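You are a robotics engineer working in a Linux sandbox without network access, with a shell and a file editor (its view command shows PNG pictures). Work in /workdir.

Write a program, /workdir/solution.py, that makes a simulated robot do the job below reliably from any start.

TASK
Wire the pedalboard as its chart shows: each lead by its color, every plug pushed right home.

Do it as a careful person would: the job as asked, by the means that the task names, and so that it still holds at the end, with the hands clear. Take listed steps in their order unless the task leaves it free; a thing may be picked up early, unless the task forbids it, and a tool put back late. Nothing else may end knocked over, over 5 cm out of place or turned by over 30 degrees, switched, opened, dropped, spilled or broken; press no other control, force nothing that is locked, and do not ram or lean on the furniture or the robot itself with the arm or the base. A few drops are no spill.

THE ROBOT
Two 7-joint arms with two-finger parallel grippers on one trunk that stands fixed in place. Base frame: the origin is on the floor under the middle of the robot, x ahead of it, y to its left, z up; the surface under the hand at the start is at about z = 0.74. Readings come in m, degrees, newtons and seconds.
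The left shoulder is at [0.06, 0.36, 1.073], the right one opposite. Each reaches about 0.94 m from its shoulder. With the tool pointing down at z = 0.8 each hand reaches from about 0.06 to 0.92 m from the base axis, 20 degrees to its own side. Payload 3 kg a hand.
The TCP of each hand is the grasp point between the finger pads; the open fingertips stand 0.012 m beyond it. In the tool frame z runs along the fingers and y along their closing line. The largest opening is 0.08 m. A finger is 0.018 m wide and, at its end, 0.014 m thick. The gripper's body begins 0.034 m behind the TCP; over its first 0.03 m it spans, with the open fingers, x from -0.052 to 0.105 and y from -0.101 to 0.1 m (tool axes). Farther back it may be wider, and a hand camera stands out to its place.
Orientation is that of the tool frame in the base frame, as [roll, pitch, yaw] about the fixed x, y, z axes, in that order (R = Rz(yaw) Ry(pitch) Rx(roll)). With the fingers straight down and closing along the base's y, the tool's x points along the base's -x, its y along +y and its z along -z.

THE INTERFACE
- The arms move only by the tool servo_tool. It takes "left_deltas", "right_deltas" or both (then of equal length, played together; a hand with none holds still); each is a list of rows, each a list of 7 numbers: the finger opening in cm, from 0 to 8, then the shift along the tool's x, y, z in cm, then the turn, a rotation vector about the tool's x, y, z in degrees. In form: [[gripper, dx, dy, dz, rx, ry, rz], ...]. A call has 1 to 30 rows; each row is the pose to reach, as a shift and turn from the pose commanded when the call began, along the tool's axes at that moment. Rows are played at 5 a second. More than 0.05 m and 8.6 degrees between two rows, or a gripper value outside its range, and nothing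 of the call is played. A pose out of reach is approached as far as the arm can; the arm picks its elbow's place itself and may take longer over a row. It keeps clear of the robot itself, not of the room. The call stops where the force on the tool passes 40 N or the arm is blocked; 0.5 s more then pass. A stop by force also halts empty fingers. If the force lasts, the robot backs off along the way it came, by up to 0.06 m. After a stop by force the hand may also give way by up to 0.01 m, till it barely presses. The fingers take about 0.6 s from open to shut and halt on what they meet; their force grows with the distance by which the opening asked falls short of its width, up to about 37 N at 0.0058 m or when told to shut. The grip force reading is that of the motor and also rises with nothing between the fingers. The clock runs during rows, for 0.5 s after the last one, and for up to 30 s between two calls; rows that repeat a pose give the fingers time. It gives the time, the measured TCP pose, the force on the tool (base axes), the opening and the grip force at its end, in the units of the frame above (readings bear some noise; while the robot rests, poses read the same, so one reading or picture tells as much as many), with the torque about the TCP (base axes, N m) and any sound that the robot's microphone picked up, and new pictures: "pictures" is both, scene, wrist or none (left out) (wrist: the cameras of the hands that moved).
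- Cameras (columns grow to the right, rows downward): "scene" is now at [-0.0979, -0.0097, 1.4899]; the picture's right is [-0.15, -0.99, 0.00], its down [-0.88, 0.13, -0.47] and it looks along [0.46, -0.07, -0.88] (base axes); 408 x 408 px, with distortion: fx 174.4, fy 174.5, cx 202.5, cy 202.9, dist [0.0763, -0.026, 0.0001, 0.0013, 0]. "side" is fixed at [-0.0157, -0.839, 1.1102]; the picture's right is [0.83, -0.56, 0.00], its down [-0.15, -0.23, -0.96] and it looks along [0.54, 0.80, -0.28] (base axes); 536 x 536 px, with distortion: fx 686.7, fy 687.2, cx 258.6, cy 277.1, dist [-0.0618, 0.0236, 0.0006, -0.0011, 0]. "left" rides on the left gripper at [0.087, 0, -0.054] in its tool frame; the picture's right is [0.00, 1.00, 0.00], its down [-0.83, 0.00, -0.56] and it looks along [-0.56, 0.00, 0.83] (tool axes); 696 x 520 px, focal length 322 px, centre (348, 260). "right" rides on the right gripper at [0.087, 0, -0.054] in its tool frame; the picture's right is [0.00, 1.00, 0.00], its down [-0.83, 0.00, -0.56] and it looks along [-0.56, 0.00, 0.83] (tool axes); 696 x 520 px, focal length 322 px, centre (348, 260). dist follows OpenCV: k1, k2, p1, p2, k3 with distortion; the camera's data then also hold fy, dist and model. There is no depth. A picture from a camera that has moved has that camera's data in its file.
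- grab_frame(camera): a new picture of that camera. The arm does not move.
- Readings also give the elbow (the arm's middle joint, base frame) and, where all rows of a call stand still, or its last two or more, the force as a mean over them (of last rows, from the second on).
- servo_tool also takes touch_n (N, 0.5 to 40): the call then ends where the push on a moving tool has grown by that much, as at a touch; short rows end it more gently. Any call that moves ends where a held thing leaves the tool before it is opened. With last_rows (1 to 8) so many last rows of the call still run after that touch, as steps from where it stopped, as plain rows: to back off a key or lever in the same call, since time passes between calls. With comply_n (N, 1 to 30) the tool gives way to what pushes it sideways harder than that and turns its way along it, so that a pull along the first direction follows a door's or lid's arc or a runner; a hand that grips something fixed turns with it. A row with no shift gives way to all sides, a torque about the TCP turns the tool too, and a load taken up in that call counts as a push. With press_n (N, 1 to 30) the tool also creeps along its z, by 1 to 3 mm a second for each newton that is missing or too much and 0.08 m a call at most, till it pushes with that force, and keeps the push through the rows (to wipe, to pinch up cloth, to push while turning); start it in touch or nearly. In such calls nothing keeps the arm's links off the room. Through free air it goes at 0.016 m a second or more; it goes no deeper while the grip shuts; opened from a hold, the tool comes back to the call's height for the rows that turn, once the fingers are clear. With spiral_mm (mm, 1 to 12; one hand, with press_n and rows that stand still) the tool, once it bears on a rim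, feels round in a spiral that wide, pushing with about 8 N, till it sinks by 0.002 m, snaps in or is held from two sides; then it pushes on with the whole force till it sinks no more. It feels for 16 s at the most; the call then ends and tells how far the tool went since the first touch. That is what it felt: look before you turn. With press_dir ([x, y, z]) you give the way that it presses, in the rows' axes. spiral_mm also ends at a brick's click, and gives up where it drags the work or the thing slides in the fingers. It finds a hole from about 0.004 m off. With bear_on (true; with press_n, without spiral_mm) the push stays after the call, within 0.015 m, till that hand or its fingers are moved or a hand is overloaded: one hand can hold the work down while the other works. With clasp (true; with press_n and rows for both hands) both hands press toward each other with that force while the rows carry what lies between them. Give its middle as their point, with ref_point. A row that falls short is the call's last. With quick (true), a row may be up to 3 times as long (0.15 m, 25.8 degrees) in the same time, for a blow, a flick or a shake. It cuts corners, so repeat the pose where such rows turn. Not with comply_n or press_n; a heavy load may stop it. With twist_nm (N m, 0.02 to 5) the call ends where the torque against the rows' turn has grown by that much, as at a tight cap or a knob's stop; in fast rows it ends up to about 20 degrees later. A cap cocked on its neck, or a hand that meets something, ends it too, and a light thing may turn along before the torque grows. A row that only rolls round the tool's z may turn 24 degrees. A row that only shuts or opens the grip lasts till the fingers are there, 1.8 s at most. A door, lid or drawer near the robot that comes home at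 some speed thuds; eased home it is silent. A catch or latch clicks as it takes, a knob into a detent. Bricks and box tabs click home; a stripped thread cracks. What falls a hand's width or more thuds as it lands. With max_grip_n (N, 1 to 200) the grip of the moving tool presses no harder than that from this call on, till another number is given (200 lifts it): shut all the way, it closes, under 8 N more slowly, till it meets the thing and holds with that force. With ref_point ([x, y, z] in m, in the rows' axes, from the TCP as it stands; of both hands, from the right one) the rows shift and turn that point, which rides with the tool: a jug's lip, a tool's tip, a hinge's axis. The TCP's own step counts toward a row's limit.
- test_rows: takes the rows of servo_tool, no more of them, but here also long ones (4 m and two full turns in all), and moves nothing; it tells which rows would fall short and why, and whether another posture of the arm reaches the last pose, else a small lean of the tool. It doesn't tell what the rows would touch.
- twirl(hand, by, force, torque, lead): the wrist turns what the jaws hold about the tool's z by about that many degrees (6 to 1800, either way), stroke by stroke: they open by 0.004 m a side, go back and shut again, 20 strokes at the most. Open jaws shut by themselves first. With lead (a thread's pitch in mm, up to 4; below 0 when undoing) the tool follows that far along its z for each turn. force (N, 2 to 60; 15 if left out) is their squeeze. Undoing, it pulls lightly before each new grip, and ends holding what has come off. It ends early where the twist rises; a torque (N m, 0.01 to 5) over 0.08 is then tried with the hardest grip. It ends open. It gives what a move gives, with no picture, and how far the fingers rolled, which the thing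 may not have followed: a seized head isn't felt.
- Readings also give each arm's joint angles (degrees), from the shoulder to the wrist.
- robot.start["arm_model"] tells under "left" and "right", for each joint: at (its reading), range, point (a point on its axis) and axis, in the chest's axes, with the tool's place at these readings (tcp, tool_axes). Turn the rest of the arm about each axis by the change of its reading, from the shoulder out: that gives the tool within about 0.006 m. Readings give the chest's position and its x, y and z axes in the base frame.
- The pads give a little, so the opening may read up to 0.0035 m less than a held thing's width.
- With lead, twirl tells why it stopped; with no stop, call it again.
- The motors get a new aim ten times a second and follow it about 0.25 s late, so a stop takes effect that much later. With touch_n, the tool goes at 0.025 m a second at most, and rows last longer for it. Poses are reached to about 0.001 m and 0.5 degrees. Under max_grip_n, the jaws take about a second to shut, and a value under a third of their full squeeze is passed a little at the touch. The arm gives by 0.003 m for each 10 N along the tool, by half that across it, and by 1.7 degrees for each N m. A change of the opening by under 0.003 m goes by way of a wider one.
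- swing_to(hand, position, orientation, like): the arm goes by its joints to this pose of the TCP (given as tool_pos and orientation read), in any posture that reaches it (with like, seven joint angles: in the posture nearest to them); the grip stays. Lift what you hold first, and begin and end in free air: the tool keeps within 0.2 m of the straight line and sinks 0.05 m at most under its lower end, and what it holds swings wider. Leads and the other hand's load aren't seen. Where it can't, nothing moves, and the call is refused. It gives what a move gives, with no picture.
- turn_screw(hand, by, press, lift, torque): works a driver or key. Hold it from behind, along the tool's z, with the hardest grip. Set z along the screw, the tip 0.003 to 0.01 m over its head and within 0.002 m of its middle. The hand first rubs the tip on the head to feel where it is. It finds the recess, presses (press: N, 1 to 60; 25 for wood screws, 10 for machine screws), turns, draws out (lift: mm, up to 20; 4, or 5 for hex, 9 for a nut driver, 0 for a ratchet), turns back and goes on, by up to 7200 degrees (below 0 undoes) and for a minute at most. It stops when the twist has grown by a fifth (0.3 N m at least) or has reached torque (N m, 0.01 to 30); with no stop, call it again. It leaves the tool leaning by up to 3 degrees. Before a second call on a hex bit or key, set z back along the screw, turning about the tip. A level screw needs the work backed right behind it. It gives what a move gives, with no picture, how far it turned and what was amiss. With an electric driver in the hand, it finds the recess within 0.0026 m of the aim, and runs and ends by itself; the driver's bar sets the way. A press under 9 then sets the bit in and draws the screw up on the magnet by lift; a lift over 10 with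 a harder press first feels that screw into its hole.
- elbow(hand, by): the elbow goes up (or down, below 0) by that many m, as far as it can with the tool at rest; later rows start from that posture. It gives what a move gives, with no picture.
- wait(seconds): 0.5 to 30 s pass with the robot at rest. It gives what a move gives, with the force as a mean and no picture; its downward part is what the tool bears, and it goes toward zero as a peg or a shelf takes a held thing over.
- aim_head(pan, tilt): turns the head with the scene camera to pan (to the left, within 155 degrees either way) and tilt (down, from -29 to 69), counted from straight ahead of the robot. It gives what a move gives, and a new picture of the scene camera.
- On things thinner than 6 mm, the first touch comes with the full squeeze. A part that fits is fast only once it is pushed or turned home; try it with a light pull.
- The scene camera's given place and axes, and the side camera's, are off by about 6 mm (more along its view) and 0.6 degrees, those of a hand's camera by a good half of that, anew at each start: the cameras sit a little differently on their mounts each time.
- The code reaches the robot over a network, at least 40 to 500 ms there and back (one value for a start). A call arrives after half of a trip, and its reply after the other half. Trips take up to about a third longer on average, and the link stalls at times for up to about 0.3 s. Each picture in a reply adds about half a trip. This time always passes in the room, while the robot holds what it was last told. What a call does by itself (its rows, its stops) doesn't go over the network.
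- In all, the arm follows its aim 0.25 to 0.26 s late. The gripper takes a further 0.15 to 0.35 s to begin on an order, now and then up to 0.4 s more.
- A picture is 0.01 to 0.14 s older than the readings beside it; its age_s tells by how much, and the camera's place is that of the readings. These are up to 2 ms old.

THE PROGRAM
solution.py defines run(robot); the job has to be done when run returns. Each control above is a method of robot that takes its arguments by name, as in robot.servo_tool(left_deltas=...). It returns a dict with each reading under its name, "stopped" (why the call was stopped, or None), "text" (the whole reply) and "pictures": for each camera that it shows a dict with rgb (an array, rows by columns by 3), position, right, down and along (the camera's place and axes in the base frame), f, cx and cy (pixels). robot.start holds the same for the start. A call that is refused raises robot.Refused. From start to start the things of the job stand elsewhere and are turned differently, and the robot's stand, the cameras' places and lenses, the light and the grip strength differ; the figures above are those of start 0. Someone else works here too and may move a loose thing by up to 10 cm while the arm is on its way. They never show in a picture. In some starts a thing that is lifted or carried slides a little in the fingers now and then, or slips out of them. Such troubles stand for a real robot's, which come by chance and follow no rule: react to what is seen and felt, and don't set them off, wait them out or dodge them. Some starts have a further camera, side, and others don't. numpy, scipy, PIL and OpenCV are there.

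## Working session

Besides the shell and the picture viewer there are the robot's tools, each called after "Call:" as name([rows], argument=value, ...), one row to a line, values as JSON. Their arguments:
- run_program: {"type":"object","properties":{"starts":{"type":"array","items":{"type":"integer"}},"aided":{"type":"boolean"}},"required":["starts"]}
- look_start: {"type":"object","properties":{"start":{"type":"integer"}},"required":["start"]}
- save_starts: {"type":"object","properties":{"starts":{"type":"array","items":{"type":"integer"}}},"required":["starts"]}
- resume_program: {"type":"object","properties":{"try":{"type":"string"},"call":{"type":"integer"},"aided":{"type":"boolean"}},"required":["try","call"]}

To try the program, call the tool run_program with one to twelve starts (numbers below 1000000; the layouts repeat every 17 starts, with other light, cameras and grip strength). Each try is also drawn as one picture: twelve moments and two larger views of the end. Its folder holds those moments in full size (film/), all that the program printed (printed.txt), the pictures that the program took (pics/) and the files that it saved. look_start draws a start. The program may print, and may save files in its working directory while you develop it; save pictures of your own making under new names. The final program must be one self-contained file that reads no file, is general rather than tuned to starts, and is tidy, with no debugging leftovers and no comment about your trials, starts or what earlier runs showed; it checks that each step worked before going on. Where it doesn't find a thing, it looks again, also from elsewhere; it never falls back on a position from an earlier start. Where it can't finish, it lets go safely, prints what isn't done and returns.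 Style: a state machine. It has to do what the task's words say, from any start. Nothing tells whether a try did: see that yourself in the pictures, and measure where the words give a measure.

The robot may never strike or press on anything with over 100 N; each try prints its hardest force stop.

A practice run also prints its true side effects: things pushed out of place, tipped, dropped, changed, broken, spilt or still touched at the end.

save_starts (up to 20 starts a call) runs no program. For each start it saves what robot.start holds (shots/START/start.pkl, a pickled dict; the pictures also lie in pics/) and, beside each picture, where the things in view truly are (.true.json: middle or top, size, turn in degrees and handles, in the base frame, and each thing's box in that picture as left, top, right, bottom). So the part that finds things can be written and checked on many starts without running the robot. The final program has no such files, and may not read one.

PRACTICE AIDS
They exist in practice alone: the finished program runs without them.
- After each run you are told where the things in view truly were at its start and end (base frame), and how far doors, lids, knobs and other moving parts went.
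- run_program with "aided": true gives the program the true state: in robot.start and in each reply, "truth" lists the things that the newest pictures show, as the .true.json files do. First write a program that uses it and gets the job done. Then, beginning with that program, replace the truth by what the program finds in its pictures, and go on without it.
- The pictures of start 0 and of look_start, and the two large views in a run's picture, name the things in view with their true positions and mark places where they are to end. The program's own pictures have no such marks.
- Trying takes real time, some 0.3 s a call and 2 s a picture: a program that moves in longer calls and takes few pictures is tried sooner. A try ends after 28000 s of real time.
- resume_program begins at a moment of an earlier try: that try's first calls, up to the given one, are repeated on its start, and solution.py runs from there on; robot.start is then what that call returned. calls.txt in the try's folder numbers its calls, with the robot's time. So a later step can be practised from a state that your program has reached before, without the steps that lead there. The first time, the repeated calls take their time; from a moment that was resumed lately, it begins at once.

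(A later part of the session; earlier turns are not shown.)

```bash
cd /workdir && cat src/a_head.py src/m_arms.py src/n_grasps.py
```

```text
"""Wire a pedalboard as its chart shows.

A state machine calibrates the hand cameras on the jacks, reads the chart, and then, plug by
plug, looks at the table, picks a plug up, measures how it sits in the fingers and pushes it
home. Lengths are in metres and angles in degrees.
"""
import collections
import functools
import itertools
from dataclasses import dataclass, replace

import cv2
import numpy as np
from scipy import ndimage
from scipy.optimize import least_squares
from scipy.spatial.transform import Rotation

HANDS = ("left", "right")
UP = np.array([0.0, 0.0, 1.0])
TABLE_Z = 0.74


# ---------------------------------------------------------------- the things of the job

@dataclass(frozen=True)
class PlugShape:
    """A plug along its axis: a black cone at the cable, a coloured body, a metal pin."""
    body: float
    radius: float
    pin: float
    pin_radius: float
    cone: float
    cone_radius: float
    cable_radius: float


AUDIO = PlugShape(0.034, 0.007, 0.029, 0.0032, 0.010, 0.0042, 0.0025)
DC = PlugShape(0.027, 0.0055, 0.009, 0.00275, 0.010, 0.0035, 0.0018)
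LEAD_SHAPE = {"orange": AUDIO, "blue": AUDIO, "green": AUDIO, "white": DC, "purple": DC, "red": DC}
CABLE_LENGTH = {"orange": 0.18, "blue": 0.31, "green": 0.18, "white": 0.30, "purple": 0.30, "red": 0.37}
HUE = {"red": 0.0, "orange": 24.0, "yellow": 47.0, "green": 125.0, "blue": 218.0, "purple": 272.0}

# The board's frame has its origin at the middle jack, x into the pedals and y to the left.
JACKS = (("fuzz in", 0.256, AUDIO), ("fuzz out", 0.194, AUDIO),
         ("tremolo in", 0.149, AUDIO), ("tremolo DC", 0.118, DC), ("tremolo out", 0.087, AUDIO),
         ("9 V", 0.038, DC), ("12 V", 0.0, DC), ("18 V", -0.038, DC),
         ("chorus in", -0.087, AUDIO), ("chorus DC", -0.118, DC), ("chorus out", -0.149, AUDIO),
         ("delay in", -0.194, AUDIO), ("delay DC", -0.225, DC), ("delay out", -0.256, AUDIO))
JACK_Y = np.array([jack[1] for jack in JACKS])
JACK_HEIGHT = 0.046
PEDALS = (("red", 0.225), ("yellow", 0.118), ("blue", -0.118), ("green", -0.225))
PEDAL_TOP = 0.020
KNOB_TOP = 0.036


# ---------------------------------------------------------------- geometry

def turn(axis, angle):
    cos, sin = np.cos(np.radians(angle)), np.sin(np.radians(angle))
    return np.array({"x": [[1, 0, 0], [0, cos, -sin], [0, sin, cos]],
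                     "y": [[cos, 0, sin], [0, 1, 0], [-sin, 0, cos]],
                     "z": [[cos, -sin, 0], [sin, cos, 0], [0, 0, 1]]}[axis])


def tool_axes(yaw, tilt=0.0, roll=0.0):
    """Fingers down, the camera looking towards `yaw`; tilt swings the fingers forward."""
    return turn("z", yaw) @ turn("x", roll) @ turn("y", -tilt) @ np.diag([-1.0, 1.0, -1.0])


def direction(yaw, pitch=0.0):
    yaw, pitch = np.radians(yaw), np.radians(pitch)
    return np.array([np.cos(yaw) * np.cos(pitch), np.sin(yaw) * np.cos(pitch), np.sin(pitch)])


def wrap(angle):
    return (angle + 180.0) % 360.0 - 180.0


def unit(vector):
    return vector / np.linalg.norm(vector, axis=-1, keepdims=True)


def grid(*ranges):
    """All combinations of the given values, in the last axis."""
    return np.stack(np.meshgrid(*ranges, indexing="ij"), -1)


class Board:
    def __init__(self, x, y, z, yaw):
        self.origin = np.array([x, y, z], float)
        self.yaw = float(yaw)
        self.axes = turn("z", yaw)

    def to_base(self, points):
        return self.origin + np.asarray(points, float) @ self.axes.T

    def to_board(self, points):
        return (np.asarray(points, float) - self.origin) @ self.axes

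    def jack(self, index):
        return self.origin + np.multiply.outer(JACK_Y[index], self.axes[:, 1])


# ---------------------------------------------------------------- cameras

class Camera:
    """A hand's camera: where it sits in the tool frame, and its colour cast."""

    def __init__(self, picture, tcp, axes):
        self.f = picture["f"]
        self.centre = np.array([picture["cx"], picture["cy"]]) - 0.5
        self.given_place = axes.T @ (np.array(picture["position"]) - tcp)
        given = np.column_stack([picture[key] for key in ("right", "down", "along")])
        self.given_axes = Rotation.from_matrix(axes.T @ given).as_matrix()
        self.white = np.full(3, 160.0, np.float32)
        self.correct(np.zeros(6))

    def correct(self, error):
        self.error = np.array(error)
        self.place = self.given_place + error[:3]
        self.axes = Rotation.from_rotvec(error[3:]).as_matrix() @ self.given_axes


class View:
    """A picture of a hand's camera, with the tool's pose when it was taken."""

    def __init__(self, camera, rgb, tcp, axes, opening):
        self.camera, self.rgb, self.tcp, self.axes, self.opening = camera, rgb, tcp, axes, opening
        self.free = self.finger_mask()

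    @property
    def eye(self):
        return self.tcp + self.axes @ self.camera.place

    @property
    def image(self):
        """Colours relative to that of the table."""
        return self.rgb.astype(np.float32) / self.camera.white

    def project(self, points):
        local = (np.asarray(points) - self.eye) @ (self.axes @ self.camera.axes)
        return self.camera.centre + self.camera.f * local[..., :2] / np.maximum(local[..., 2:], 1e-3)

    def ray(self, pixels):
        flat = (np.asarray(pixels, float) - self.camera.centre) / self.camera.f
        local = np.concatenate([flat, np.ones_like(flat[..., :1])], -1)
        return local @ (self.axes @ self.camera.axes).T

    def finger_mask(self):
        """1 where the picture shows the room, 0 where the hand's own fingers may be."""
        mask = np.ones(self.rgb.shape[:2], np.uint8)
        margin = 0.0005 if self.camera.error.any() else 0.004
        for side in (-1, 1):
            def slab(inner, outer, z):
                ys = side * (self.opening / 2 + np.array([inner - margin, outer + margin]))
                return grid([-0.0095, 0.0095], ys, [z]).reshape(-1, 3)
            pad = [slab(0.0, 0.015, 0.012 + margin), slab(0.0, 0.015, -0.009 - margin)]
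            shank = [slab(0.008, 0.016, -0.008), slab(0.008, 0.030, -0.026), slab(0.006, 0.030, -0.04)]
            for part in (pad, shank):
                pixels = self.project(self.tcp + np.vstack(part) @ self.axes.T)
                cv2.fillConvexPoly(mask, cv2.convexHull(np.round(pixels).astype(np.int32)), 0)
        return mask

    def sample(self, points, image=None):
        """Colours at a 2-D array of points, and which of these the picture shows."""
        pixels = self.project(points).astype(np.float32)
        return lookup(self.image if image is None else image, pixels), lookup(self.free, pixels) > 0


def lookup(image, pixels):
    return cv2.remap(image, np.ascontiguousarray(pixels, np.float32), None, cv2.INTER_LINEAR)


def ramp(value, low, high):
    return np.clip((value - low) / (high - low), 0.0, 1.0)


def colour_share(image, colour):
    """How surely each pixel has this saturated colour, from 0 to 1."""
    hue, saturation, value = np.moveaxis(cv2.cvtColor(image, cv2.COLOR_RGB2HSV), -1, 0)
    width = 11.0 if colour in ("red", "orange", "yellow") else 26.0
    pale = 0.42 if colour == "orange" else 0.25
    off = np.abs(wrap(hue - HUE[colour]))
    return ramp(off, 1.3 * width, 0.8 * width) * ramp(saturation, pale, pale + 0.25) * ramp(value, 0.06, 0.14)


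def set_white(view):
    """Takes the camera's white from the grey that fills most of a picture of the table."""
    pixels = view.rgb[view.free > 0][::7].astype(np.float32)
    pixels = pixels[pixels.min(1) > 0.8 * np.median(pixels.min(1))]
    cast = np.log(pixels[:, [0, 2]] / pixels[:, 1:2])
    counts, red, blue = np.histogram2d(*cast.T, bins=60, range=[[-0.3, 0.3], [-0.45, 0.3]])
    i, j = np.unravel_index(ndimage.gaussian_filter(counts, 1.5).argmax(), counts.shape)
    near = np.hypot(cast[:, 0] - red[i], cast[:, 1] - blue[j]) < 0.05
    view.camera.white = np.median(pixels[near], 0).astype(np.float32)


# ---------------------------------------------------------------- moving the arms

@dataclass(frozen=True)
class Pose:
    """A pose of the tool. The yaw is not wrapped, so it tells which way the wrist has turned."""
    position: np.ndarray
    yaw: float
    tilt: float = 0.0
    roll: float = 0.0

    @property
    def axes(self):
        return tool_axes(self.yaw, self.tilt, self.roll)

    @property
    def values(self):
        return np.r_[self.position, self.yaw, self.tilt, self.roll]

    @staticmethod
    def of(values):
        return Pose(np.array(values[:3]), *values[3:])

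    def at(self, position):
        return Pose(np.array(position, float), self.yaw, self.tilt, self.roll)

    def shifted(self, shift):
        return self.at(self.position + shift)

    def at_height(self, z):
        return self.at([self.position[0], self.position[1], z])


class Chain:
    """An arm's joints: which posture, with the elbow on top, puts the tool at a pose."""

    def __init__(self, model, chest, chest_axes):
        self.zero = np.radians(model["at"])
        self.limits = np.radians(np.array(model["range"]) + [6.0, -6.0])
        self.points = chest + np.array(model["point"]) @ chest_axes
        self.axes = unit(np.array(model["axis"]) @ chest_axes)
        self.tcp = chest + np.array(model["tcp"]) @ chest_axes
        self.tool = Rotation.from_matrix((np.array(model["tool_axes"]) @ chest_axes).T).as_matrix()

    def frame(self, joints):
        position, axes = self.tcp, self.tool
        turns = Rotation.from_rotvec(self.axes * (joints - self.zero)[:, None]).as_matrix()
        for point, rotation in zip(self.points[::-1], turns[::-1]):
            position, axes = point + rotation @ (position - point), rotation @ axes
        return position, axes

    def posture(self, pose):
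        """The joint angles for this pose, or None if it is out of reach."""
        out = pose.position - self.points[0]
        bearing = np.degrees(np.arctan2(out[1], out[0]))
        sense = np.sign(self.axes[0, 2])
        guess = np.radians([sense * bearing, 25.0, 0.0, 115.0, 0.0, 30.0, sense * (bearing - pose.yaw)])
        low, high = self.limits.T
        if np.linalg.norm(out) > 0.93 or np.abs(np.clip(guess, low, high) - guess).max() > 0.9:
            return None
        axes = pose.axes

        def misses(joints):
            position, reached = self.frame(joints)
            return np.r_[100 * (position - pose.position), 20 * (reached - axes).ravel(), 0.3 * joints[2], 0.15 * joints[4]]

        for roll in (0.0, 0.8, -0.8):
            start = np.clip(guess + [0, 0, 0, 0, roll, 0, -roll], low + 0.01, high - 0.01)
            fit = least_squares(misses, start, bounds=(low, high), max_nfev=40, xtol=1e-4, ftol=1e-4)
            if np.linalg.norm(fit.fun[:12]) < 0.2:
                return np.degrees(fit.x)
        return None

    def strain(self, poses):
        """How awkward the worst of these poses is for the arm: about 1 at the most, or infinite."""
        worst = 0.0
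        for pose in poses:
            joints = self.posture(pose)
            if joints is None:
                return np.inf
            worst = max(worst, abs(joints[2]) / 45.0, (75.0 - joints[3]) / 45.0, (12.0 - joints[5]) / 50.0)
        return worst


class Arms:
    """Moves the hands to poses in the base frame and keeps the latest readings."""

    def __init__(self, robot):
        self.robot = robot
        self.reading = robot.start
        self.heard = ""
        self.aim = {hand: self.pose(hand, 0.0) for hand in HANDS}
        self.opening = {hand: min(self.width(hand), 0.08) for hand in HANDS}
        self.cameras = {hand: Camera(robot.start["pictures"][hand], *self.frame(hand)) for hand in HANDS}
        chest = np.array(robot.start["chest position"]), np.array(robot.start["chest axes"])
        self.chains = {hand: Chain(robot.start["arm_model"][hand], *chest) for hand in HANDS}

    def frame(self, hand):
        axes = Rotation.from_euler("xyz", self.reading[hand + "_orientation"], degrees=True).as_matrix()
        return np.array(self.reading[hand + "_tool_pos"], float), axes

    def pose(self, hand, near_yaw=None):
        position, axes = self.frame(hand)
        near_yaw = self.aim[hand].yaw if near_yaw is None else near_yaw
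        yaw, roll, pitch = Rotation.from_matrix(axes @ tool_axes(0.0).T).as_euler("ZXY", degrees=True)
        return Pose(position, near_yaw + wrap(yaw - near_yaw), -pitch, roll)

    def width(self, hand):
        return self.reading[hand + "_grip_width"]

    def force(self, hand):
        return np.array(self.reading.get(hand + "_mean force", self.reading[hand + "_wrist_force"]), float)

    def view(self, hand):
        """The picture of this hand's camera from the last move, or else a new one."""
        picture = self.reading["pictures"].get(hand) or self.robot.grab_frame(camera=hand)["pictures"][hand]
        return View(self.cameras[hand], np.asarray(picture["rgb"]), *self.frame(hand), self.width(hand))

    def rows(self, hand, poses):
        aim = self.aim[hand]
        axes = aim.axes
        return [[100 * self.opening[hand], *map(float, 100 * axes.T @ (pose.position - aim.position)),
                 *map(float, Rotation.from_matrix(axes.T @ pose.axes).as_rotvec(degrees=True))] for pose in poses]

    def path(self, start, goals, step, swing):
        """Poses in short steps through the goals."""
        poses = []
        for goal in goals:
            change = goal.values - start.values
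            count = int(max(1, np.ceil(np.linalg.norm(change[:3]) / step), np.ceil(np.linalg.norm(change[3:]) / swing)))
            poses += [Pose.of(start.values + change * k / count) for k in range(1, count + 1)]
            start = goal
        return poses

    def can_reach(self, hand, goals):
        poses = self.path(self.aim[hand], goals, 0.5, 60.0)
        try:
            reply = self.robot.test_rows(**{hand + "_deltas": self.rows(hand, poses[:30])})
        except self.robot.Refused:
            return False
        return hand + " hand would fall short" not in reply

    def swing(self, hand, goal):
        """Goes through free air to the goal, ending with the elbow on top."""
        like = self.chains[hand].posture(goal)
        if like is None:
            return False
        orientation = Rotation.from_matrix(goal.axes).as_euler("xyz", degrees=True)
        try:
            self.reading = self.robot.swing_to(hand=hand, position=goal.position.tolist(),
                                               orientation=orientation.tolist(), like=like.tolist())
        except self.robot.Refused as refusal:  #DEV
            dev("   !! swing refused", hand, refusal)  #DEV
            return self.move(hand, goal)  #DEV
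        except self.robot.Refused:
            return self.move(hand, goal)
        return self.note_aim(hand, [goal])

    def move(self, hand, *goals, opening=None, **options):
        if opening is not None:
            self.opening[hand] = opening
        return self.move_both({hand: goals or [self.aim[hand]]}, **options)

    def move_both(self, goals, step=0.04, swing=8.0, rest=0, look=False, **options):
        """Plays the hands' paths together. True if nothing stopped them and they arrived."""
        paths = {hand: self.path(self.aim[hand], way, step, swing) for hand, way in goals.items()}
        count = max(map(len, paths.values())) + max(rest, 2 * look)
        paths = {hand: path + path[-1:] * (count - len(path)) for hand, path in paths.items()}
        self.heard = ""
        for first in range(0, count, 30):
            parts = {hand: path[first:first + 30] for hand, path in paths.items()}
            rows = {hand + "_deltas": self.rows(hand, part) for hand, part in parts.items()}
            pictures = "wrist" if look and first + 30 >= count else "none"
            self.reading = self.robot.servo_tool(pictures=pictures, **rows, **options)
            self.heard += str(self.reading.get("heard", ""))
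            arrived = [self.note_aim(hand, part) for hand, part in parts.items()]
            if not all(arrived):
                return False
        return True

    def note_aim(self, hand, poses):
        """Follows the pose that the robot was last told to reach. False if it did not get there."""
        goal = poses[-1]
        if self.reading["stopped"]:
            position = self.frame(hand)[0]
            self.aim[hand] = self.pose(hand, min(poses, key=lambda p: np.linalg.norm(p.position - position)).yaw)
            return False
        pose = self.pose(hand, goal.yaw)
        miss = pose.values - goal.values
        load = np.linalg.norm(self.force(hand))
        if np.linalg.norm(miss[:3]) > 0.006 + 0.0004 * load or np.abs(miss[3:]).max() > 3.0:
            self.aim[hand] = pose
            return False
        self.aim[hand] = Pose.of(goal.values + (0.3 * miss if load < 2.0 else 0.0))
        return True


# ---------------------------------------------------------------- choosing a grasp

FINGER_TIP = 0.012
FINGER_HALF_WIDTH = 0.009
FINGER_THICKNESS = 0.014


@functools.lru_cache
def hand_points(opening):
    """Points on the underside of the hand and its camera, in the tool frame."""
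    inner, outer = opening / 2, opening / 2 + FINGER_THICKNESS
    parts = [grid([-0.009, 0.009], [-outer, -inner, inner, outer], [FINGER_TIP, -0.008]),
             grid([-0.009, 0.009], [-outer - 0.014, outer + 0.014], [-0.026]),
             grid([-0.015, 0.015], np.linspace(-0.088, 0.088, 19), [-0.034]),
             grid([-0.022, 0.022], np.linspace(-0.102, 0.102, 21), [-0.048, -0.065]),
             grid([-0.052, -0.03], [-0.02, 0.0, 0.02], [-0.04, -0.06]),
             grid([0.092], [-0.016, 0.0, 0.016], [-0.046]),
             grid([0.114], [-0.016, 0.0, 0.016], [-0.062])]
    return np.vstack([part.reshape(-1, 3) for part in parts])


def clearance(board, plugged, points):
    """The least distance from these points to the pedals, their knobs and the plugs in their jacks."""
    boxes = [(-0.006, 0.15, -0.285, 0.285, -0.016), (0.0, 0.13, -0.275, 0.275, PEDAL_TOP),
             (0.014, 0.13, 0.07, 0.275, KNOB_TOP), (0.014, 0.13, -0.275, -0.07, KNOB_TOP)]
    for index in plugged:
        _, y, shape = JACKS[index]
        boxes.append((-shape.body - shape.cone, 0.0, y - shape.radius, y + shape.radius, shape.radius))
    x0, x1, y0, y1, top = np.array(boxes).T
    x, y, z = board.to_board(points).T[..., None]
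    gaps = np.stack([np.maximum(x0 - x, x - x1), np.maximum(y0 - y, y - y1), z - top])
    return float((np.linalg.norm(np.maximum(gaps, 0.0), axis=0) + np.minimum(gaps.max(0), 0.0)).min())


@dataclass(frozen=True)
class Grasp:
    """Where the open fingers go. The skew is the angle by which the plug points to their left."""
    plug: Plug
    pose: Pose
    opening: float
    skew: float
    cost: float


def grasp_pose(plug, along, skew, tilt, table_z):
    """The pose that has the plug's axis well on the pads, as low as the table allows."""
    pose = Pose(plug.centre, plug.yaw - skew, tilt)
    point, fingers = plug.along(along), pose.axes[:, 2]
    lowest = table_z + 0.0008 + FINGER_TIP * abs(fingers[2]) + FINGER_HALF_WIDTH * abs(pose.axes[2, 0])
    depth = max(0.004, (lowest - point[2]) / abs(fingers[2]))
    return pose.at(point - depth * fingers)


def straddle(plug, along, skew):
    """The least opening that lets the fingers down beside a plug which lies skew between them."""
    shape = plug.shape
    half = shape.body / 2
    spots = np.arange(-half - 0.08, half + shape.pin, 0.001)
    radii = np.select([spots > half, spots > -half, spots > -half - shape.cone],
                      [shape.pin_radius, shape.radius, shape.cone_radius], shape.cable_radius + 0.001)
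    outline = np.column_stack([np.tile(spots - along, 2), np.r_[radii, -radii]]) @ turn("z", skew)[:2, :2].T
    return 2 * np.abs(outline[np.abs(outline[:, 0]) < FINGER_HALF_WIDTH + 0.0015, 1]).max()


def clutter_round(plug, shades):
    """A function that tells how surely other things than this plug lie at some points."""
    clutter = shades.clutter() * shades.view.free
    shape, half = plug.shape, plug.shape.body / 2
    for front, back, radius in ((half, -half, shape.radius + 0.0015), (half + shape.pin, -half - shape.cone - 0.012, 0.0055)):
        hoops = np.cross(plug.axis, direction(plug.yaw + 90.0)), direction(plug.yaw + 90.0)
        angles = np.linspace(0, 2 * np.pi, 12)
        ring = radius * (np.outer(np.cos(angles), hoops[0]) + np.outer(np.sin(angles), hoops[1]))
        pixels = shades.view.project(np.vstack([plug.along(front + 0.002) + ring, plug.along(back - 0.002) + ring]))
        cv2.fillConvexPoly(clutter, cv2.convexHull(np.round(pixels).astype(np.int32)), 0.0)
    return lambda points: lookup(clutter, shades.view.project(points))


def in_the_way(clutter, point, yaw, opening):
    """How much of other leads would lie between the fingers, and how much beneath them."""
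    sides = np.r_[np.linspace(0.0, 0.5, 8) * opening, opening / 2 + np.linspace(0.001, 0.015, 8)]
    spots = grid(np.linspace(-0.01, 0.01, 11), np.r_[sides, -sides], [0.0])[:, :, 0]
    return clutter(point + spots @ turn("z", yaw).T).reshape(11, 2, 2, 8).mean((0, 3)).sum(0)


def grasps(plug, shades):
    """The ways to take hold of a plug that keep the hand off the board, the best first."""
    board, plugged = shades.board, shades.plugged
    clutter = clutter_round(plug, shades)
    table_z = board.origin[2] - JACK_HEIGHT + 0.0007
    half = plug.shape.body / 2
    options = []
    for skew, along in itertools.product((0, -12, 12, -24, 24, -34, 34, -43, 43, -51, 51, -58, 58, -64, 64),
                                         (-0.002, 0.002, -0.006, -half - 0.005, -half - 0.016)):
        plain = abs(skew) / 25 + (50 * abs(along + 0.002) if along > -half else 2.5)
        if options and plain > min(grasp.cost for grasp in options) + 1.5:
            continue
        least = straddle(plug, along, skew)
        for spare in (0.007, 0.004):
            opening = least + 2 * spare
            if opening > 0.08:
                continue
            between, beneath = in_the_way(clutter, plug.along(along), plug.yaw - skew, opening)
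            for lean in (4.0, 14.0, 24.0):
                pose = grasp_pose(plug, along, skew, np.clip(lean + plug.pitch * np.cos(np.radians(skew)), -15, 24), table_z)
                room = clearance(board, plugged, pose.position + hand_points(round(opening, 3)) @ pose.axes.T)
                if room >= 0.003:
                    cost = (plain + 0.03 * lean + 40 * (0.007 - spare) + 100 * max(0.0, 0.009 - room)
                            + 12 * between + 8 * beneath)
                    options.append(Grasp(plug, pose, opening, skew, float(cost)))
                if room > 0.009:
                    break
    return sorted(options, key=lambda grasp: grasp.cost)
```

```bash
cd /workdir && cat src/b_board.py src/c_chart.py src/d_plugs.py src/z_tail.py; cat tools/dev.py tools/state.py; cat build.sh; cat /tmp/exp.py
```

```text
# ---------------------------------------------------------------- finding the board

def locate_pedals(views):
    """The board's rough pose from the row of coloured pedal tops, or None."""
    step = 0.005
    xs, ys = np.arange(0.25, 1.05, step), np.arange(-0.7, 0.7, step)
    points = grid(xs, ys, [TABLE_Z + JACK_HEIGHT + PEDAL_TOP])[:, :, 0]
    samples = [view.sample(points) for view in views]
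    seen = np.maximum(sum(shown.astype(np.float32) for _, shown in samples), 1)
    maps = {}
    for colour, _ in PEDALS:
        share = sum(colour_share(image, colour) * shown for image, shown in samples) / seen
        maps[colour] = 2.0 * cv2.blur(share, (27, 19)) - 1.5 * cv2.blur(share, (39, 31))
    best = (0.0, None)
    for yaw in np.arange(-40.0, 40.1, 1.0):
        score = 0.0
        for colour, y in PEDALS:
            shift = turn("z", yaw) @ [0.05, y, 0.0] / step
            score = score + ndimage.shift(maps[colour], -shift[:2], order=1)
        i, j = np.unravel_index(score.argmax(), score.shape)
        if score[i, j] > best[0]:
            best = (score[i, j], Board(xs[i], ys[j], TABLE_Z + JACK_HEIGHT, yaw))
    return best[1] if best[0] > 1.6 else None


def jack_pattern(shape, step):
    """A jack as it looks from the front: a dark hole in a light nut, or in a dark one."""
    half = int(round((0.006 if shape is AUDIO else 0.0072) / step))
    a, b = np.mgrid[-half:half + 1, -half:half + 1] * step
    radius = np.hypot(a, b)
    if shape is AUDIO:
        pattern = ramp(radius, 0.0031, 0.0041)
    else:
        pattern = 0.45 * ramp(radius, 0.0025, 0.0033) + 0.55 * ramp(radius, 0.0043, 0.0053)
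    return pattern.astype(np.float32)


def jack_response(view, board, shape, ys, zs):
    """How much each spot of the pedals' face looks like a jack of this shape."""
    step = abs(ys[1] - ys[0])
    pattern = jack_pattern(shape, step)
    half = len(pattern) // 2
    pad = lambda v: np.linspace(v[0] - half * step, v[-1] + half * step, len(v) + 2 * half)
    image, shown = view.sample(board.to_base(grid([0.0], pad(ys), pad(zs))[0]))
    light = image.mean(-1) if shape is AUDIO else image.max(-1)
    response = cv2.matchTemplate(light, pattern, cv2.TM_CCOEFF_NORMED)
    whole = cv2.erode(shown.astype(np.uint8), np.ones(pattern.shape, np.uint8))
    return response * whole[half:-half, half:-half]


def match_row(view, board):
    """Shifts and turns a rough board pose until its row of jacks lies on those in the picture."""
    step = 0.0008
    ys, zs = np.arange(-0.32, 0.32, step), np.arange(-0.08, 0.06, step)
    maps = {}
    for shape in (AUDIO, DC):
        response = ramp(jack_response(view, board, shape, ys, zs), 0.5, 0.85)
        maps[shape] = cv2.GaussianBlur(cv2.dilate(response, np.ones((3, 3))), (0, 0), 1.2)
    moves = grid(np.arange(-0.05, 0.0501, 0.002), np.arange(-0.026, 0.0261, 0.0013), np.arange(-6, 6.1, 0.25))
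    moves = moves.reshape(len(moves), -1, 3)
    eye = board.to_board(view.eye)
    score = 0.0
    for _, y, shape in JACKS:
        yaw = np.radians(moves[..., 2])
        x, y = moves[..., 0] - y * np.sin(yaw), moves[..., 1] + y * np.cos(yaw)
        along = eye[0] / (eye[0] - x)
        rows = (eye[1] + along * (y - eye[1]) - ys[0]) / step
        columns = (eye[2] * (1 - along) - zs[0]) / step
        score = score + lookup(maps[shape], np.stack([columns, rows], -1))
    x, y, yaw = moves[np.unravel_index(score.argmax(), score.shape)]
    return Board(*board.to_base([x, y, 0.0]), board.yaw + yaw), float(score.max())


def spot_jacks(view, board, reach, skip=()):
    """The jacks that show within `reach` of where they should be, as (index, pixel)."""
    step = 0.00025
    offsets = np.arange(-reach, reach + step / 2, step)
    found = []
    for index, (_, y, shape) in enumerate(JACKS):
        sight = board.jack(index) - view.eye
        if index in skip or np.linalg.norm(sight) > 0.36 or unit(sight) @ board.axes[:, 0] < 0.4:
            continue
        response = jack_response(view, board, shape, y + offsets, offsets)
        i, j = np.unravel_index(response.argmax(), response.shape)
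        if response[i, j] < 0.75 or not (0 < i < len(offsets) - 1 and 0 < j < len(offsets) - 1):
            continue
        across, down = response[i - 1:i + 2, j], response[i, j - 1:j + 2]
        if min(across.min(), down.min()) > 0:
            spot = [0.0, y + offsets[i] + step * vertex(across), offsets[j] + step * vertex(down)]
            found.append((index, view.project(board.to_base(spot))))
    return found


def vertex(three):
    """Where a parabola through three values peaks, from the middle one."""
    bend = three[0] - 2 * three[1] + three[2]
    return float(np.clip(0.5 * (three[0] - three[2]) / bend, -1, 1)) if bend < 0 else 0.0


def adjust(sightings, board, camera=None):
    """Fits the board's pose, and the camera's mounting if one is given, to sighted jacks.

    Returns the board and the median miss in pixels.
    """
    sightings = [(view, [i for i, _ in found], np.array([p for _, p in found])) for view, found in sightings if found]
    start = np.r_[board.origin, np.radians(board.yaw)]
    spread = np.array([0.02, 0.02, 0.004, 0.05] if camera else [0.004, 0.004, 0.0003, 0.006])
    if camera:
        start, spread = np.r_[start, np.zeros(6)], np.r_[spread, [0.004] * 3, [0.008] * 3]

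    def misses(x):
        values = start + x * spread
        if camera:
            camera.correct(values[4:])
        trial = Board(*values[:3], np.degrees(values[3]))
        return trial, np.vstack([view.project(trial.jack(index)) - pixels for view, index, pixels in sightings])

    fit = least_squares(lambda x: np.r_[misses(x)[1].ravel() / 0.3, x], np.zeros(len(start)), loss="soft_l1")
    board, miss = misses(fit.x)
    return board, float(np.median(np.linalg.norm(miss, axis=1)))


# ---------------------------------------------------------------- reading the chart

def chart_mappings(image):
    """Mappings from the chart's drawing to the picture, one for each row of coloured pedals in it.

    The drawing's coordinates are the board's y and the way down from the pedals' upper edge.
    """
    found = []
    for colour, _ in PEDALS:
        mask = cv2.medianBlur((colour_share(image, colour) > 0.25).astype(np.uint8), 3)
        mask = cv2.morphologyEx(mask, cv2.MORPH_CLOSE, np.ones((15, 9)))
        mask = cv2.morphologyEx(mask, cv2.MORPH_CLOSE, np.ones((3, 13)))
        mask = cv2.morphologyEx(mask, cv2.MORPH_OPEN, np.ones((9, 19)))
        outlines = [outline[:, 0] for outline in cv2.findContours(mask, cv2.RETR_EXTERNAL, cv2.CHAIN_APPROX_NONE)[0]]
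        found.append([[outline[(outline @ way).argmax()] for way in ((-1, -1), (1, -1), (-1, 1), (1, 1))]
                      for outline in outlines if cv2.contourArea(outline) > 500])
    model = np.array([(y + across, down) for _, y in PEDALS for down in (0.0, 0.1) for across in (0.0465, -0.0465)])
    for boxes in itertools.product(*found):
        mapping, fitting = cv2.findHomography(model, np.array(boxes, float).reshape(-1, 2), cv2.RANSAC, 3.5)
        if mapping is not None and fitting.sum() >= 11:
            yield mapping


def read_chart(view):
    """The two jacks of each lead, by its colour; None if the chart can't be made out."""
    image = np.ascontiguousarray(view.image[::-1, ::-1])
    for mapping, shift in itertools.product(chart_mappings(image), (0.0, -0.002, 0.002)):
        def colours(ys, downs):
            return lookup(image, cv2.perspectiveTransform(grid(ys, downs), mapping))

        paper = np.median(colours(np.linspace(0.22, 0.26, 9), np.linspace(0.11, 0.15, 9)), (0, 1))
        plugs = colours(JACK_Y + shift, np.linspace(0.082, 0.110, 12)) / np.maximum(paper, 0.05)
        wiring = {}
        for colour, shape in LEAD_SHAPE.items():
            share = ramp(plugs.min(-1), 0.55, 0.8) if colour == "white" else colour_share(plugs, colour)
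            score = np.minimum(share[:, :5].mean(1), share[:, 7:].mean(1))
            wiring[colour] = [index for index, jack in enumerate(JACKS) if jack[2] is shape and score[index] > 0.5]
        used = [*itertools.chain(*wiring.values())]
        if all(len(jacks) == 2 for jacks in wiring.values()) and len(set(used)) == len(used):
            return wiring
    return None

# ---------------------------------------------------------------- finding plugs

@dataclass(frozen=True)
class Plug:
    """The middle of a plug's body and the way that its pin points."""
    colour: str
    centre: np.ndarray
    yaw: float
    pitch: float = 0.0
    score: float = 0.0

    @property
    def shape(self):
        return LEAD_SHAPE[self.colour]

    @property
    def axis(self):
        return direction(self.yaw, self.pitch)

    def along(self, distance):
        return self.centre + np.multiply.outer(distance, self.axis)

    @property
    def tip(self):
        return self.along(self.shape.body / 2 + self.shape.pin)

    @property
    def root(self):
        return self.along(-self.shape.body / 2 - self.shape.cone)


class Shades:
    """A picture's pixels sorted into the leads' colours, black and bare table."""

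    def __init__(self, view, board, plugged):
        self.view, self.board, self.plugged = view, board, plugged
        self.image = cv2.GaussianBlur(view.image, (0, 0), 0.6)
        light = self.image.mean(-1)
        self.chroma = np.ptp(self.image, axis=-1) / np.maximum(self.image.max(-1), 0.2)
        self.contrast = light / self.table_light(light)
        self.black = ramp(self.image.max(-1), 0.42, 0.24) * ramp(np.ptp(self.image, axis=-1), 0.17, 0.09)
        self.shares = {}

    def table_light(self, light):
        """How bright the bare table is, or would be, at each pixel."""
        coarse = light[3::6, 3::6]
        grey = ((self.chroma < 0.14) & (light > 0.35) & (self.view.free > 0))[3::6, 3::6].astype(np.float32)
        size = 2 * int(np.clip(1.6 / (self.view.eye[2] - TABLE_Z), 5, 14)) + 1
        filled = (cv2.GaussianBlur(coarse * grey, (0, 0), size / 3) + 1e-3) / (cv2.GaussianBlur(grey, (0, 0), size / 3) + 1e-3)
        return cv2.resize(ndimage.percentile_filter(np.where(grey > 0, coarse, filled), 72, size), light.shape[::-1])

    def share(self, colour):
        if colour not in self.shares:
            white = ramp(self.contrast, 1.01, 1.11) * ramp(self.chroma, 0.25, 0.15)
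            self.shares[colour] = white if colour == "white" else colour_share(self.image, colour)
        return self.shares[colour]

    def clutter(self, but=None):
        """How surely each pixel shows a part of some lead."""
        return np.maximum.reduce([self.black] + [ramp(self.share(colour), 0.45, 0.9) for colour in LEAD_SHAPE if colour != but])

    def plug_scores(self, colour, centres, axes):
        """How well the picture shows a plug at each of these poses, from 0 to 1."""
        shape, view = LEAD_SHAPE[colour], self.view
        across = unit(np.cross(axes, centres - view.eye))

        def mean(image, alongs, sides):
            a, b = grid(alongs, sides).reshape(-1, 2).T[:, None, :, None]
            pixels = view.project(centres[:, None] + a * axes[:, None] + b * across[:, None])
            return lookup(image * view.free, pixels).mean(1)

        share, half, radius = self.share(colour), shape.body / 2, shape.radius
        length = np.linspace(-0.8, 0.8, 6) * half
        body = mean(share, length, np.array([-0.65, 0.0, 0.65]) * radius)
        beside = mean(share, length, np.array([-1.5, 1.5]) * radius)
        ahead = mean(share, [half + 0.005], np.array([-0.8, 0.8]) * radius)
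        cone = mean(self.black, -half - np.array([0.0035, 0.0055, 0.0075]), np.array([-0.4, 0.4]) * shape.cone_radius)
        cable = mean(share, -half - shape.cone - np.array([0.003, 0.006, 0.009]), [0.0])
        return np.clip(body - 0.5 * beside - 0.15 * ahead, 0, 1) * (0.3 + 0.55 * cone + 0.15 * cable)

    def outline_scores(self, colour, centres, axes):
        """How sharply the outlines of body and cone at each of these poses show, from -1 to 1."""
        shape, view = LEAD_SHAPE[colour], self.view
        sight = unit(centres - view.eye)
        across = unit(np.cross(axes, sight))
        ahead = np.cross(sight, across)
        lean = (axes * sight).sum(-1, keepdims=True)
        half, radius = shape.body / 2, shape.radius
        # Each entry: the place along the axis, sideways, and ahead as the camera sees it; the outward way.
        flanks = [(along * half, side * radius, 0.0, side, 0.0) for along in np.linspace(-0.8, 0.8, 7) for side in (-1, 1)]
        front = [(half, radius * np.sin(a), radius * np.cos(a), 0.5 * np.sin(a), np.cos(a)) for a in (-0.9, -0.7, 0.7, 0.9)]
        back = [(-half, radius * np.sin(a), -radius * np.cos(a), 0.5 * np.sin(a), -np.cos(a)) for a in (-1.0, 1.0)]
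        cone = [(-half - along * shape.cone, side * ((1 - along) * shape.cone_radius + along * shape.cable_radius), 0.0, side, 0.0)
                for along in (0.45, 0.65, 0.85) for side in (-1, 1)]
        ends = [(-half - shape.cone, 0.0, -shape.cable_radius, 0.0, -1.0), (-half, 0.0, shape.cone_radius, 0.0, 1.0)]

        def contrast(image, entries, ahead_sign=None):
            along, side, bulge, out_side, out_ahead = np.array(entries).T[:, None, :, None]
            bulge = bulge * (np.abs(lean) if ahead_sign is None else lean * ahead_sign)[:, None]
            points = centres[:, None] + along * axes[:, None] + side * across[:, None] + bulge * ahead[:, None]
            outward = out_side * across[:, None] + out_ahead * ahead[:, None]
            total = 0.0
            for step in (0.0005, 0.0012, 0.002):
                inner, outer = view.project(points - step * outward), view.project(points + step * outward)
                shown = lookup(view.free, inner) * lookup(view.free, outer)
                total = total + (lookup(image, inner) - lookup(image, outer)) * shown
            return total.mean(1) / 3

        share = self.share(colour)
        return (0.4 * contrast(share, flanks) + 0.15 * contrast(share, front + back) + 0.25 * contrast(self.black, cone)
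                + 0.1 * contrast(self.black, ends[:1], -1) + 0.1 * contrast(self.black, ends[1:], 1))

    def best_plug(self, colour, centre, shifts, yaws):
        """The best of the poses around `centre` on a level grid."""
        poses = grid(shifts, shifts, [0.0], yaws).reshape(-1, 4)
        centres = centre + poses[:, :3]
        scores = self.plug_scores(colour, centres, direction(poses[:, 3], 0 * poses[:, 3]).T)
        best = scores.argmax()
        return Plug(colour, centres[best], wrap(poses[best, 3]), 0.0, float(scores[best]))

    def chequer(self):
        """Points a millimetre apart on the table before the board, and their pixels."""
        points = self.board.to_base(grid(np.arange(-0.42, 0.0, 0.001), np.arange(-0.52, 0.52, 0.001), [0.006 - JACK_HEIGHT])[:, :, 0])
        return points, self.view.project(points).astype(np.float32)

    def plugs(self, colour):
        """The plugs of this colour that lie before the board."""
        shape = LEAD_SHAPE[colour]
        points, pixels = self.chequer
        share = lookup(self.share(colour) * self.beside_board, pixels)
        size = int(1500 * shape.radius) | 1
        disc = cv2.getStructuringElement(cv2.MORPH_ELLIPSE, (size, size)).astype(np.float32)
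        thick = cv2.filter2D(share, -1, disc / disc.sum())
        labels, _ = ndimage.label(thick > 0.72)
        found = []
        for index, box in enumerate(ndimage.find_objects(labels), 1):
            spots = points[box][labels[box] == index]
            if 8 < len(spots) < 1500:
                rough = self.best_plug(colour, spots.mean(0), np.arange(-0.009, 0.0091, 0.003), np.arange(0.0, 360.0, 10.0))
                found.append(self.best_plug(colour, rough.centre, np.arange(-0.003, 0.0031, 0.00075),
                                            rough.yaw + np.arange(-9.0, 9.1, 1.5)))
        return [plug for plug in found if plug.score > 0.45]

    def beside_board(self):
        """0 where the picture shows the fingers, the pedals or a plug in its jack, else 1."""
        board, plugged, mask = self.board, self.plugged, self.view.free.copy()
        boxes = [grid([-0.004, 0.13], [-0.28, 0.28], [-0.022, PEDAL_TOP])]
        boxes += [grid([-JACKS[index][2].body - 0.002, 0.0], JACK_Y[index] + [-0.008, 0.008], [-0.007, 0.007]) for index in plugged]
        for corners in boxes:
            pixels = np.clip(self.view.project(board.to_base(corners.reshape(-1, 3))), -1e5, 1e5)
            cv2.fillConvexPoly(mask, cv2.convexHull(pixels.astype(np.int32)), 0)
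        return mask


def merge_plugs(plugs):
    """Keeps the clearest of the sightings that are of one and the same plug."""
    kept = []
    for plug in sorted(plugs, key=lambda plug: -plug.score):
        if all(np.linalg.norm(plug.centre - other.centre) > 0.025 or abs(wrap(plug.yaw - other.yaw)) > 60 for other in kept):
            kept.append(plug)
    return kept


def triangulate(plug, pictures, spread):
    """The pose near `plug` that fits all these pictures best; `spread` is how far it may lie."""
    start = np.r_[plug.centre, plug.yaw, plug.pitch]
    steps = grid(*[[0.0, -1.0, 1.0]] * 5).reshape(-1, 5)
    best = np.zeros(5)
    for size in (0.6, 0.6, 0.4, 0.4, 0.25, 0.25, 0.15, 0.15, 0.08):
        trials = best + size * steps
        poses = start + trials * spread
        axes = direction(poses[:, 3], poses[:, 4]).T
        scores = np.mean([shades.outline_scores(plug.colour, poses[:, :3], axes) for shades in pictures], 0)
        lowest = poses[:, 2] - np.abs(axes[:, 2]) * plug.shape.body / 2 - plug.shape.radius
        best = trials[(scores - 0.004 * (trials ** 2).sum(1) - 20 * np.maximum(TABLE_Z - lowest, 0)).argmax()]
    pose = start + best * spread
    score = max(shades.plug_scores(plug.colour, pose[None, :3], direction(*pose[3:])[None])[0] for shades in pictures)
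    return Plug(plug.colour, pose[:3], pose[3], pose[4], float(score))


import pickle as _pickle, sys as _sys
np.set_printoptions(precision=1, suppress=True, linewidth=200)
_LOG = []
_JOB = [None]
_view = Arms.view
def _logged(self, hand):
    v = _view(self, hand)
    f = _sys._getframe(1)
    while f.f_code.co_name.startswith('<') or f.f_code.co_name == 'shades': f = f.f_back
    j = _JOB[0]; extra = {}
    if j:
        e = j.errand
        extra = dict(board=None if j.board is None else (*j.board.origin, j.board.yaw), plugged=dict(j.plugged), wiring=j.wiring)
        if e: extra.update(colour=e.plug.colour, plug=(*e.plug.centre, e.plug.yaw, e.plug.pitch), jack=e.jack, held=None if e.held is None else tuple(e.held))
    _LOG.append(dict(hand=hand, sum=int(v.rgb.sum()), tcp=v.tcp, axes=v.axes, opening=v.opening, tag=f.f_code.co_name, time=self.reading.get('time'),
        given=(v.camera.given_place, v.camera.given_axes), error=v.camera.error, white=v.camera.white, extra=extra))
    _pickle.dump(_LOG, open('views.pkl', 'wb'))
    return v
Arms.view = _logged
_init = Job.__init__
def _new_init(self, robot):
    _init(self, robot); _JOB[0] = self; _pickle.dump(robot.start['arm_model'], open('model.pkl', 'wb'))
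Job.__init__ = _new_init
def dev(*a):
    with open('log.txt', 'a') as f: print(*a, file=f)
def plug_text(job, p):
    c = job.board.to_board(p.centre) * 1000
    return '(d%.0f y%.0f h%.1f yaw%.0f p%.0f s%.2f)' % (-c[0], c[1], 1000 * (p.centre[2] - TABLE_Z), p.yaw - job.board.yaw, p.pitch, p.score)
def grasp_text(g):
    return '[skew%.0f tilt%.0f open%.0f along%.0f cost%.1f]' % (g.skew, g.pose.tilt, 1000 * g.opening, 1000 * ((g.pose.position + 0.008 * g.pose.axes[:, 2] - g.plug.centre) @ g.plug.axis), g.cost)
_move_both = Arms.move_both
def _logged_move(self, goals, **kw):
    ok = _move_both(self, goals, **kw)
    st = self.reading['stopped']
    if not ok and not (st and 'as much as was asked' in st):
        dev('   !! move failed in', _sys._getframe(1).f_code.co_name, _sys._getframe(2).f_code.co_name, st,
            {h: (self.pose(h).values - g[-1].values) * [1000, 1000, 1000, 1, 1, 1] for h, g in goals.items()}, {h: np.round(self.reading[h + '_joint angles']) for h in goals})
    return ok
Arms.move_both = _logged_move
def _resume(robot, run, upto=None):
    """dev: a Job with the calibration of an earlier try"""
    L = _STATE
    robot.start['pictures'] = robot.start.get('pictures') or {}
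    for h in HANDS:
        if h not in robot.start['pictures']: robot.start['pictures'][h] = robot.grab_frame(camera=h)['pictures'][h]
    robot.start.setdefault('arm_model', L['arm_model'])
    j = Job(robot)
    for h in HANDS:
        c = j.arms.cameras[h]; c.given_place, c.given_axes = map(np.array, L[h]['given']); c.white = np.array(L[h]['white'], np.float32); c.correct(np.array(L[h]['error']))
    j.board = Board(*L['board']); j.boards = {h: j.board for h in HANDS}; j.wiring = L['wiring']; j.plugged = L['plugged']
    return j
import sys,glob,pickle,json,time
import numpy as np
src=''.join(open(f).read() for f in sorted(glob.glob('/workdir/src/[a-y]_*.py')))
open('/tmp/sol_dev.py','w').write(src); sys.path.insert(0,'/tmp')
from sol_dev import *
def old_views(path):
    L=pickle.load(open(path,'rb')); cams={}; V=[]
    for c in L:
        h=c['hand']
        if h not in cams: cams[h]=Camera(c,*c['tcp'])
        v=View(cams[h],c['rgb'],*c['tcp'],c['width']); v.hand=h; V.append(v)
    return cams,V
def save(name,im):
    if im.dtype!=np.uint8: im=np.clip(im*160,0,255).astype(np.uint8)
    cv2.imwrite('/workdir/view/'+name+'.png',im[:,:,::-1] if im.ndim==3 else im)
def tile(ims,cols):
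    H=max(i.shape[0] for i in ims);W=max(i.shape[1] for i in ims)
    ims=[np.pad(i,((0,H-i.shape[0]),(0,W-i.shape[1]),(0,0))) for i in ims]
    while len(ims)%cols: ims.append(ims[0]*0)
    return np.vstack([np.hstack(ims[i:i+cols]) for i in range(0,len(ims),cols)])
def run_views(run,final=True):
    run=sorted(glob.glob(f'/workdir/runs/{run}*'))[0]
    L=pickle.load(open(run+'/views.pkl','rb')); files={}
    for f in glob.glob(run+'/pics/*.png'):
        if f.endswith(('left.png','right.png')):
            im=np.ascontiguousarray(cv2.imread(f)[:,:,::-1]); files[int(im.sum())]=(f,im)
    cams={};V=[]
    for c in L:
        h=c['hand']
        if h not in cams:
            k=Camera.__new__(Camera); k.f=322.4; k.centre=np.array([347.5,259.5]); k.given_place,k.given_axes=c['given']; k.white=c['white']; k.correct(c['error']); cams[h]=k
        if final: cams[h].white=c['white']; cams[h].correct(c['error'])
    for c in L:
        f,im=files[c['sum']]
        v=View(cams[c['hand']],im,c['tcp'],c['axes'],c['opening']); v.hand=c['hand']; v.tag=c['tag']; v.file=f; v.time=c['time']; v.extra=c.get('extra',{}); V.append(v)
    return cams,V
def draw_plug(im,v,p,col=(0,255,255),k=1):
    a,b=v.project(np.array([p.root,p.tip]))*k
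    cv2.line(im,tuple(map(int,a)),tuple(map(int,b)),col,1); cv2.circle(im,tuple(map(int,b)),3,col,1)
def held_pose(v,held):
    a,d,p=held; c=v.tcp+v.axes@[-a,0,d]; ax=v.axes@np.array([-np.cos(np.radians(p)),0,-np.sin(np.radians(p))]); return c,ax
def zoom(v,shape,c,ax,k=5,half=(34,60),gain=None,col=(0,255,255)):
    u=v.project(c+ax*0.002); x0,y0=int(u[0])-half[0],int(u[1])-half[1]-8
    im=np.pad(v.rgb,((200,200),(200,200),(0,0)))[y0+200:y0+2*half[1]+200,x0+200:x0+2*half[0]+200].astype(np.float32)/v.camera.white
    im=np.clip(255*(im/1.2)**.7,0,255).astype(np.uint8)
    im=cv2.resize(im,None,fx=k,fy=k,interpolation=cv2.INTER_CUBIC)
    n=unit(np.cross(ax,UP)); m=np.cross(ax,n); t=np.linspace(0,2*np.pi,24)[:,None]; h=shape.body/2
    for s,r in ((h,shape.radius),(-h,shape.radius),(-h,shape.cone_radius),(-h-shape.cone,shape.cable_radius),(h+shape.pin,shape.pin_radius)):
        for p in (v.project(c+s*ax+r*(np.cos(t)*n+np.sin(t)*m))-[x0,y0]+.5)*k: cv2.circle(im,(int(p[0]),int(p[1])),1,col,-1)
    return np.ascontiguousarray(im[::-1,::-1])
import sys,pickle,glob,numpy as np
run=sorted(glob.glob(f'/workdir/runs/{sys.argv[1]}*'))[0]; t=float(sys.argv[2]) if len(sys.argv)>2 else 1e9
L=pickle.load(open(run+'/views.pkl','rb')); S={}
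for c in L:
    S[c['hand']]=dict(given=[x.tolist() for x in c['given']],white=c['white'].tolist(),error=c['error'].tolist())
    if c['extra'].get('wiring') and (c['time']<=t or 'board' not in S): S.update(board=list(map(float,c['extra']['board'])),wiring=c['extra']['wiring'],plugged=c['extra']['plugged'])
import os
S['arm_model']=pickle.load(open(run+'/model.pkl','rb')) if os.path.exists(run+'/model.pkl') else pickle.load(open('/workdir/shots/%s/start.pkl'%run.split('start')[-1],'rb'))['arm_model']
print('_STATE =',S)
#!/bin/bash
# build.sh [extra.py] : dev build with logging tail;  build.sh final : clean build (drops lines marked #DEV)
cd /workdir
if [ "$1" = final ]; then cat src/[a-y]_*.py | grep -v '#DEV$' > solution.py; else cat src/[a-y]_*.py src/z_tail.py $1 > solution.py; fi
python3 -m py_compile solution.py && wc -l solution.py; date
LIMIT=7
```

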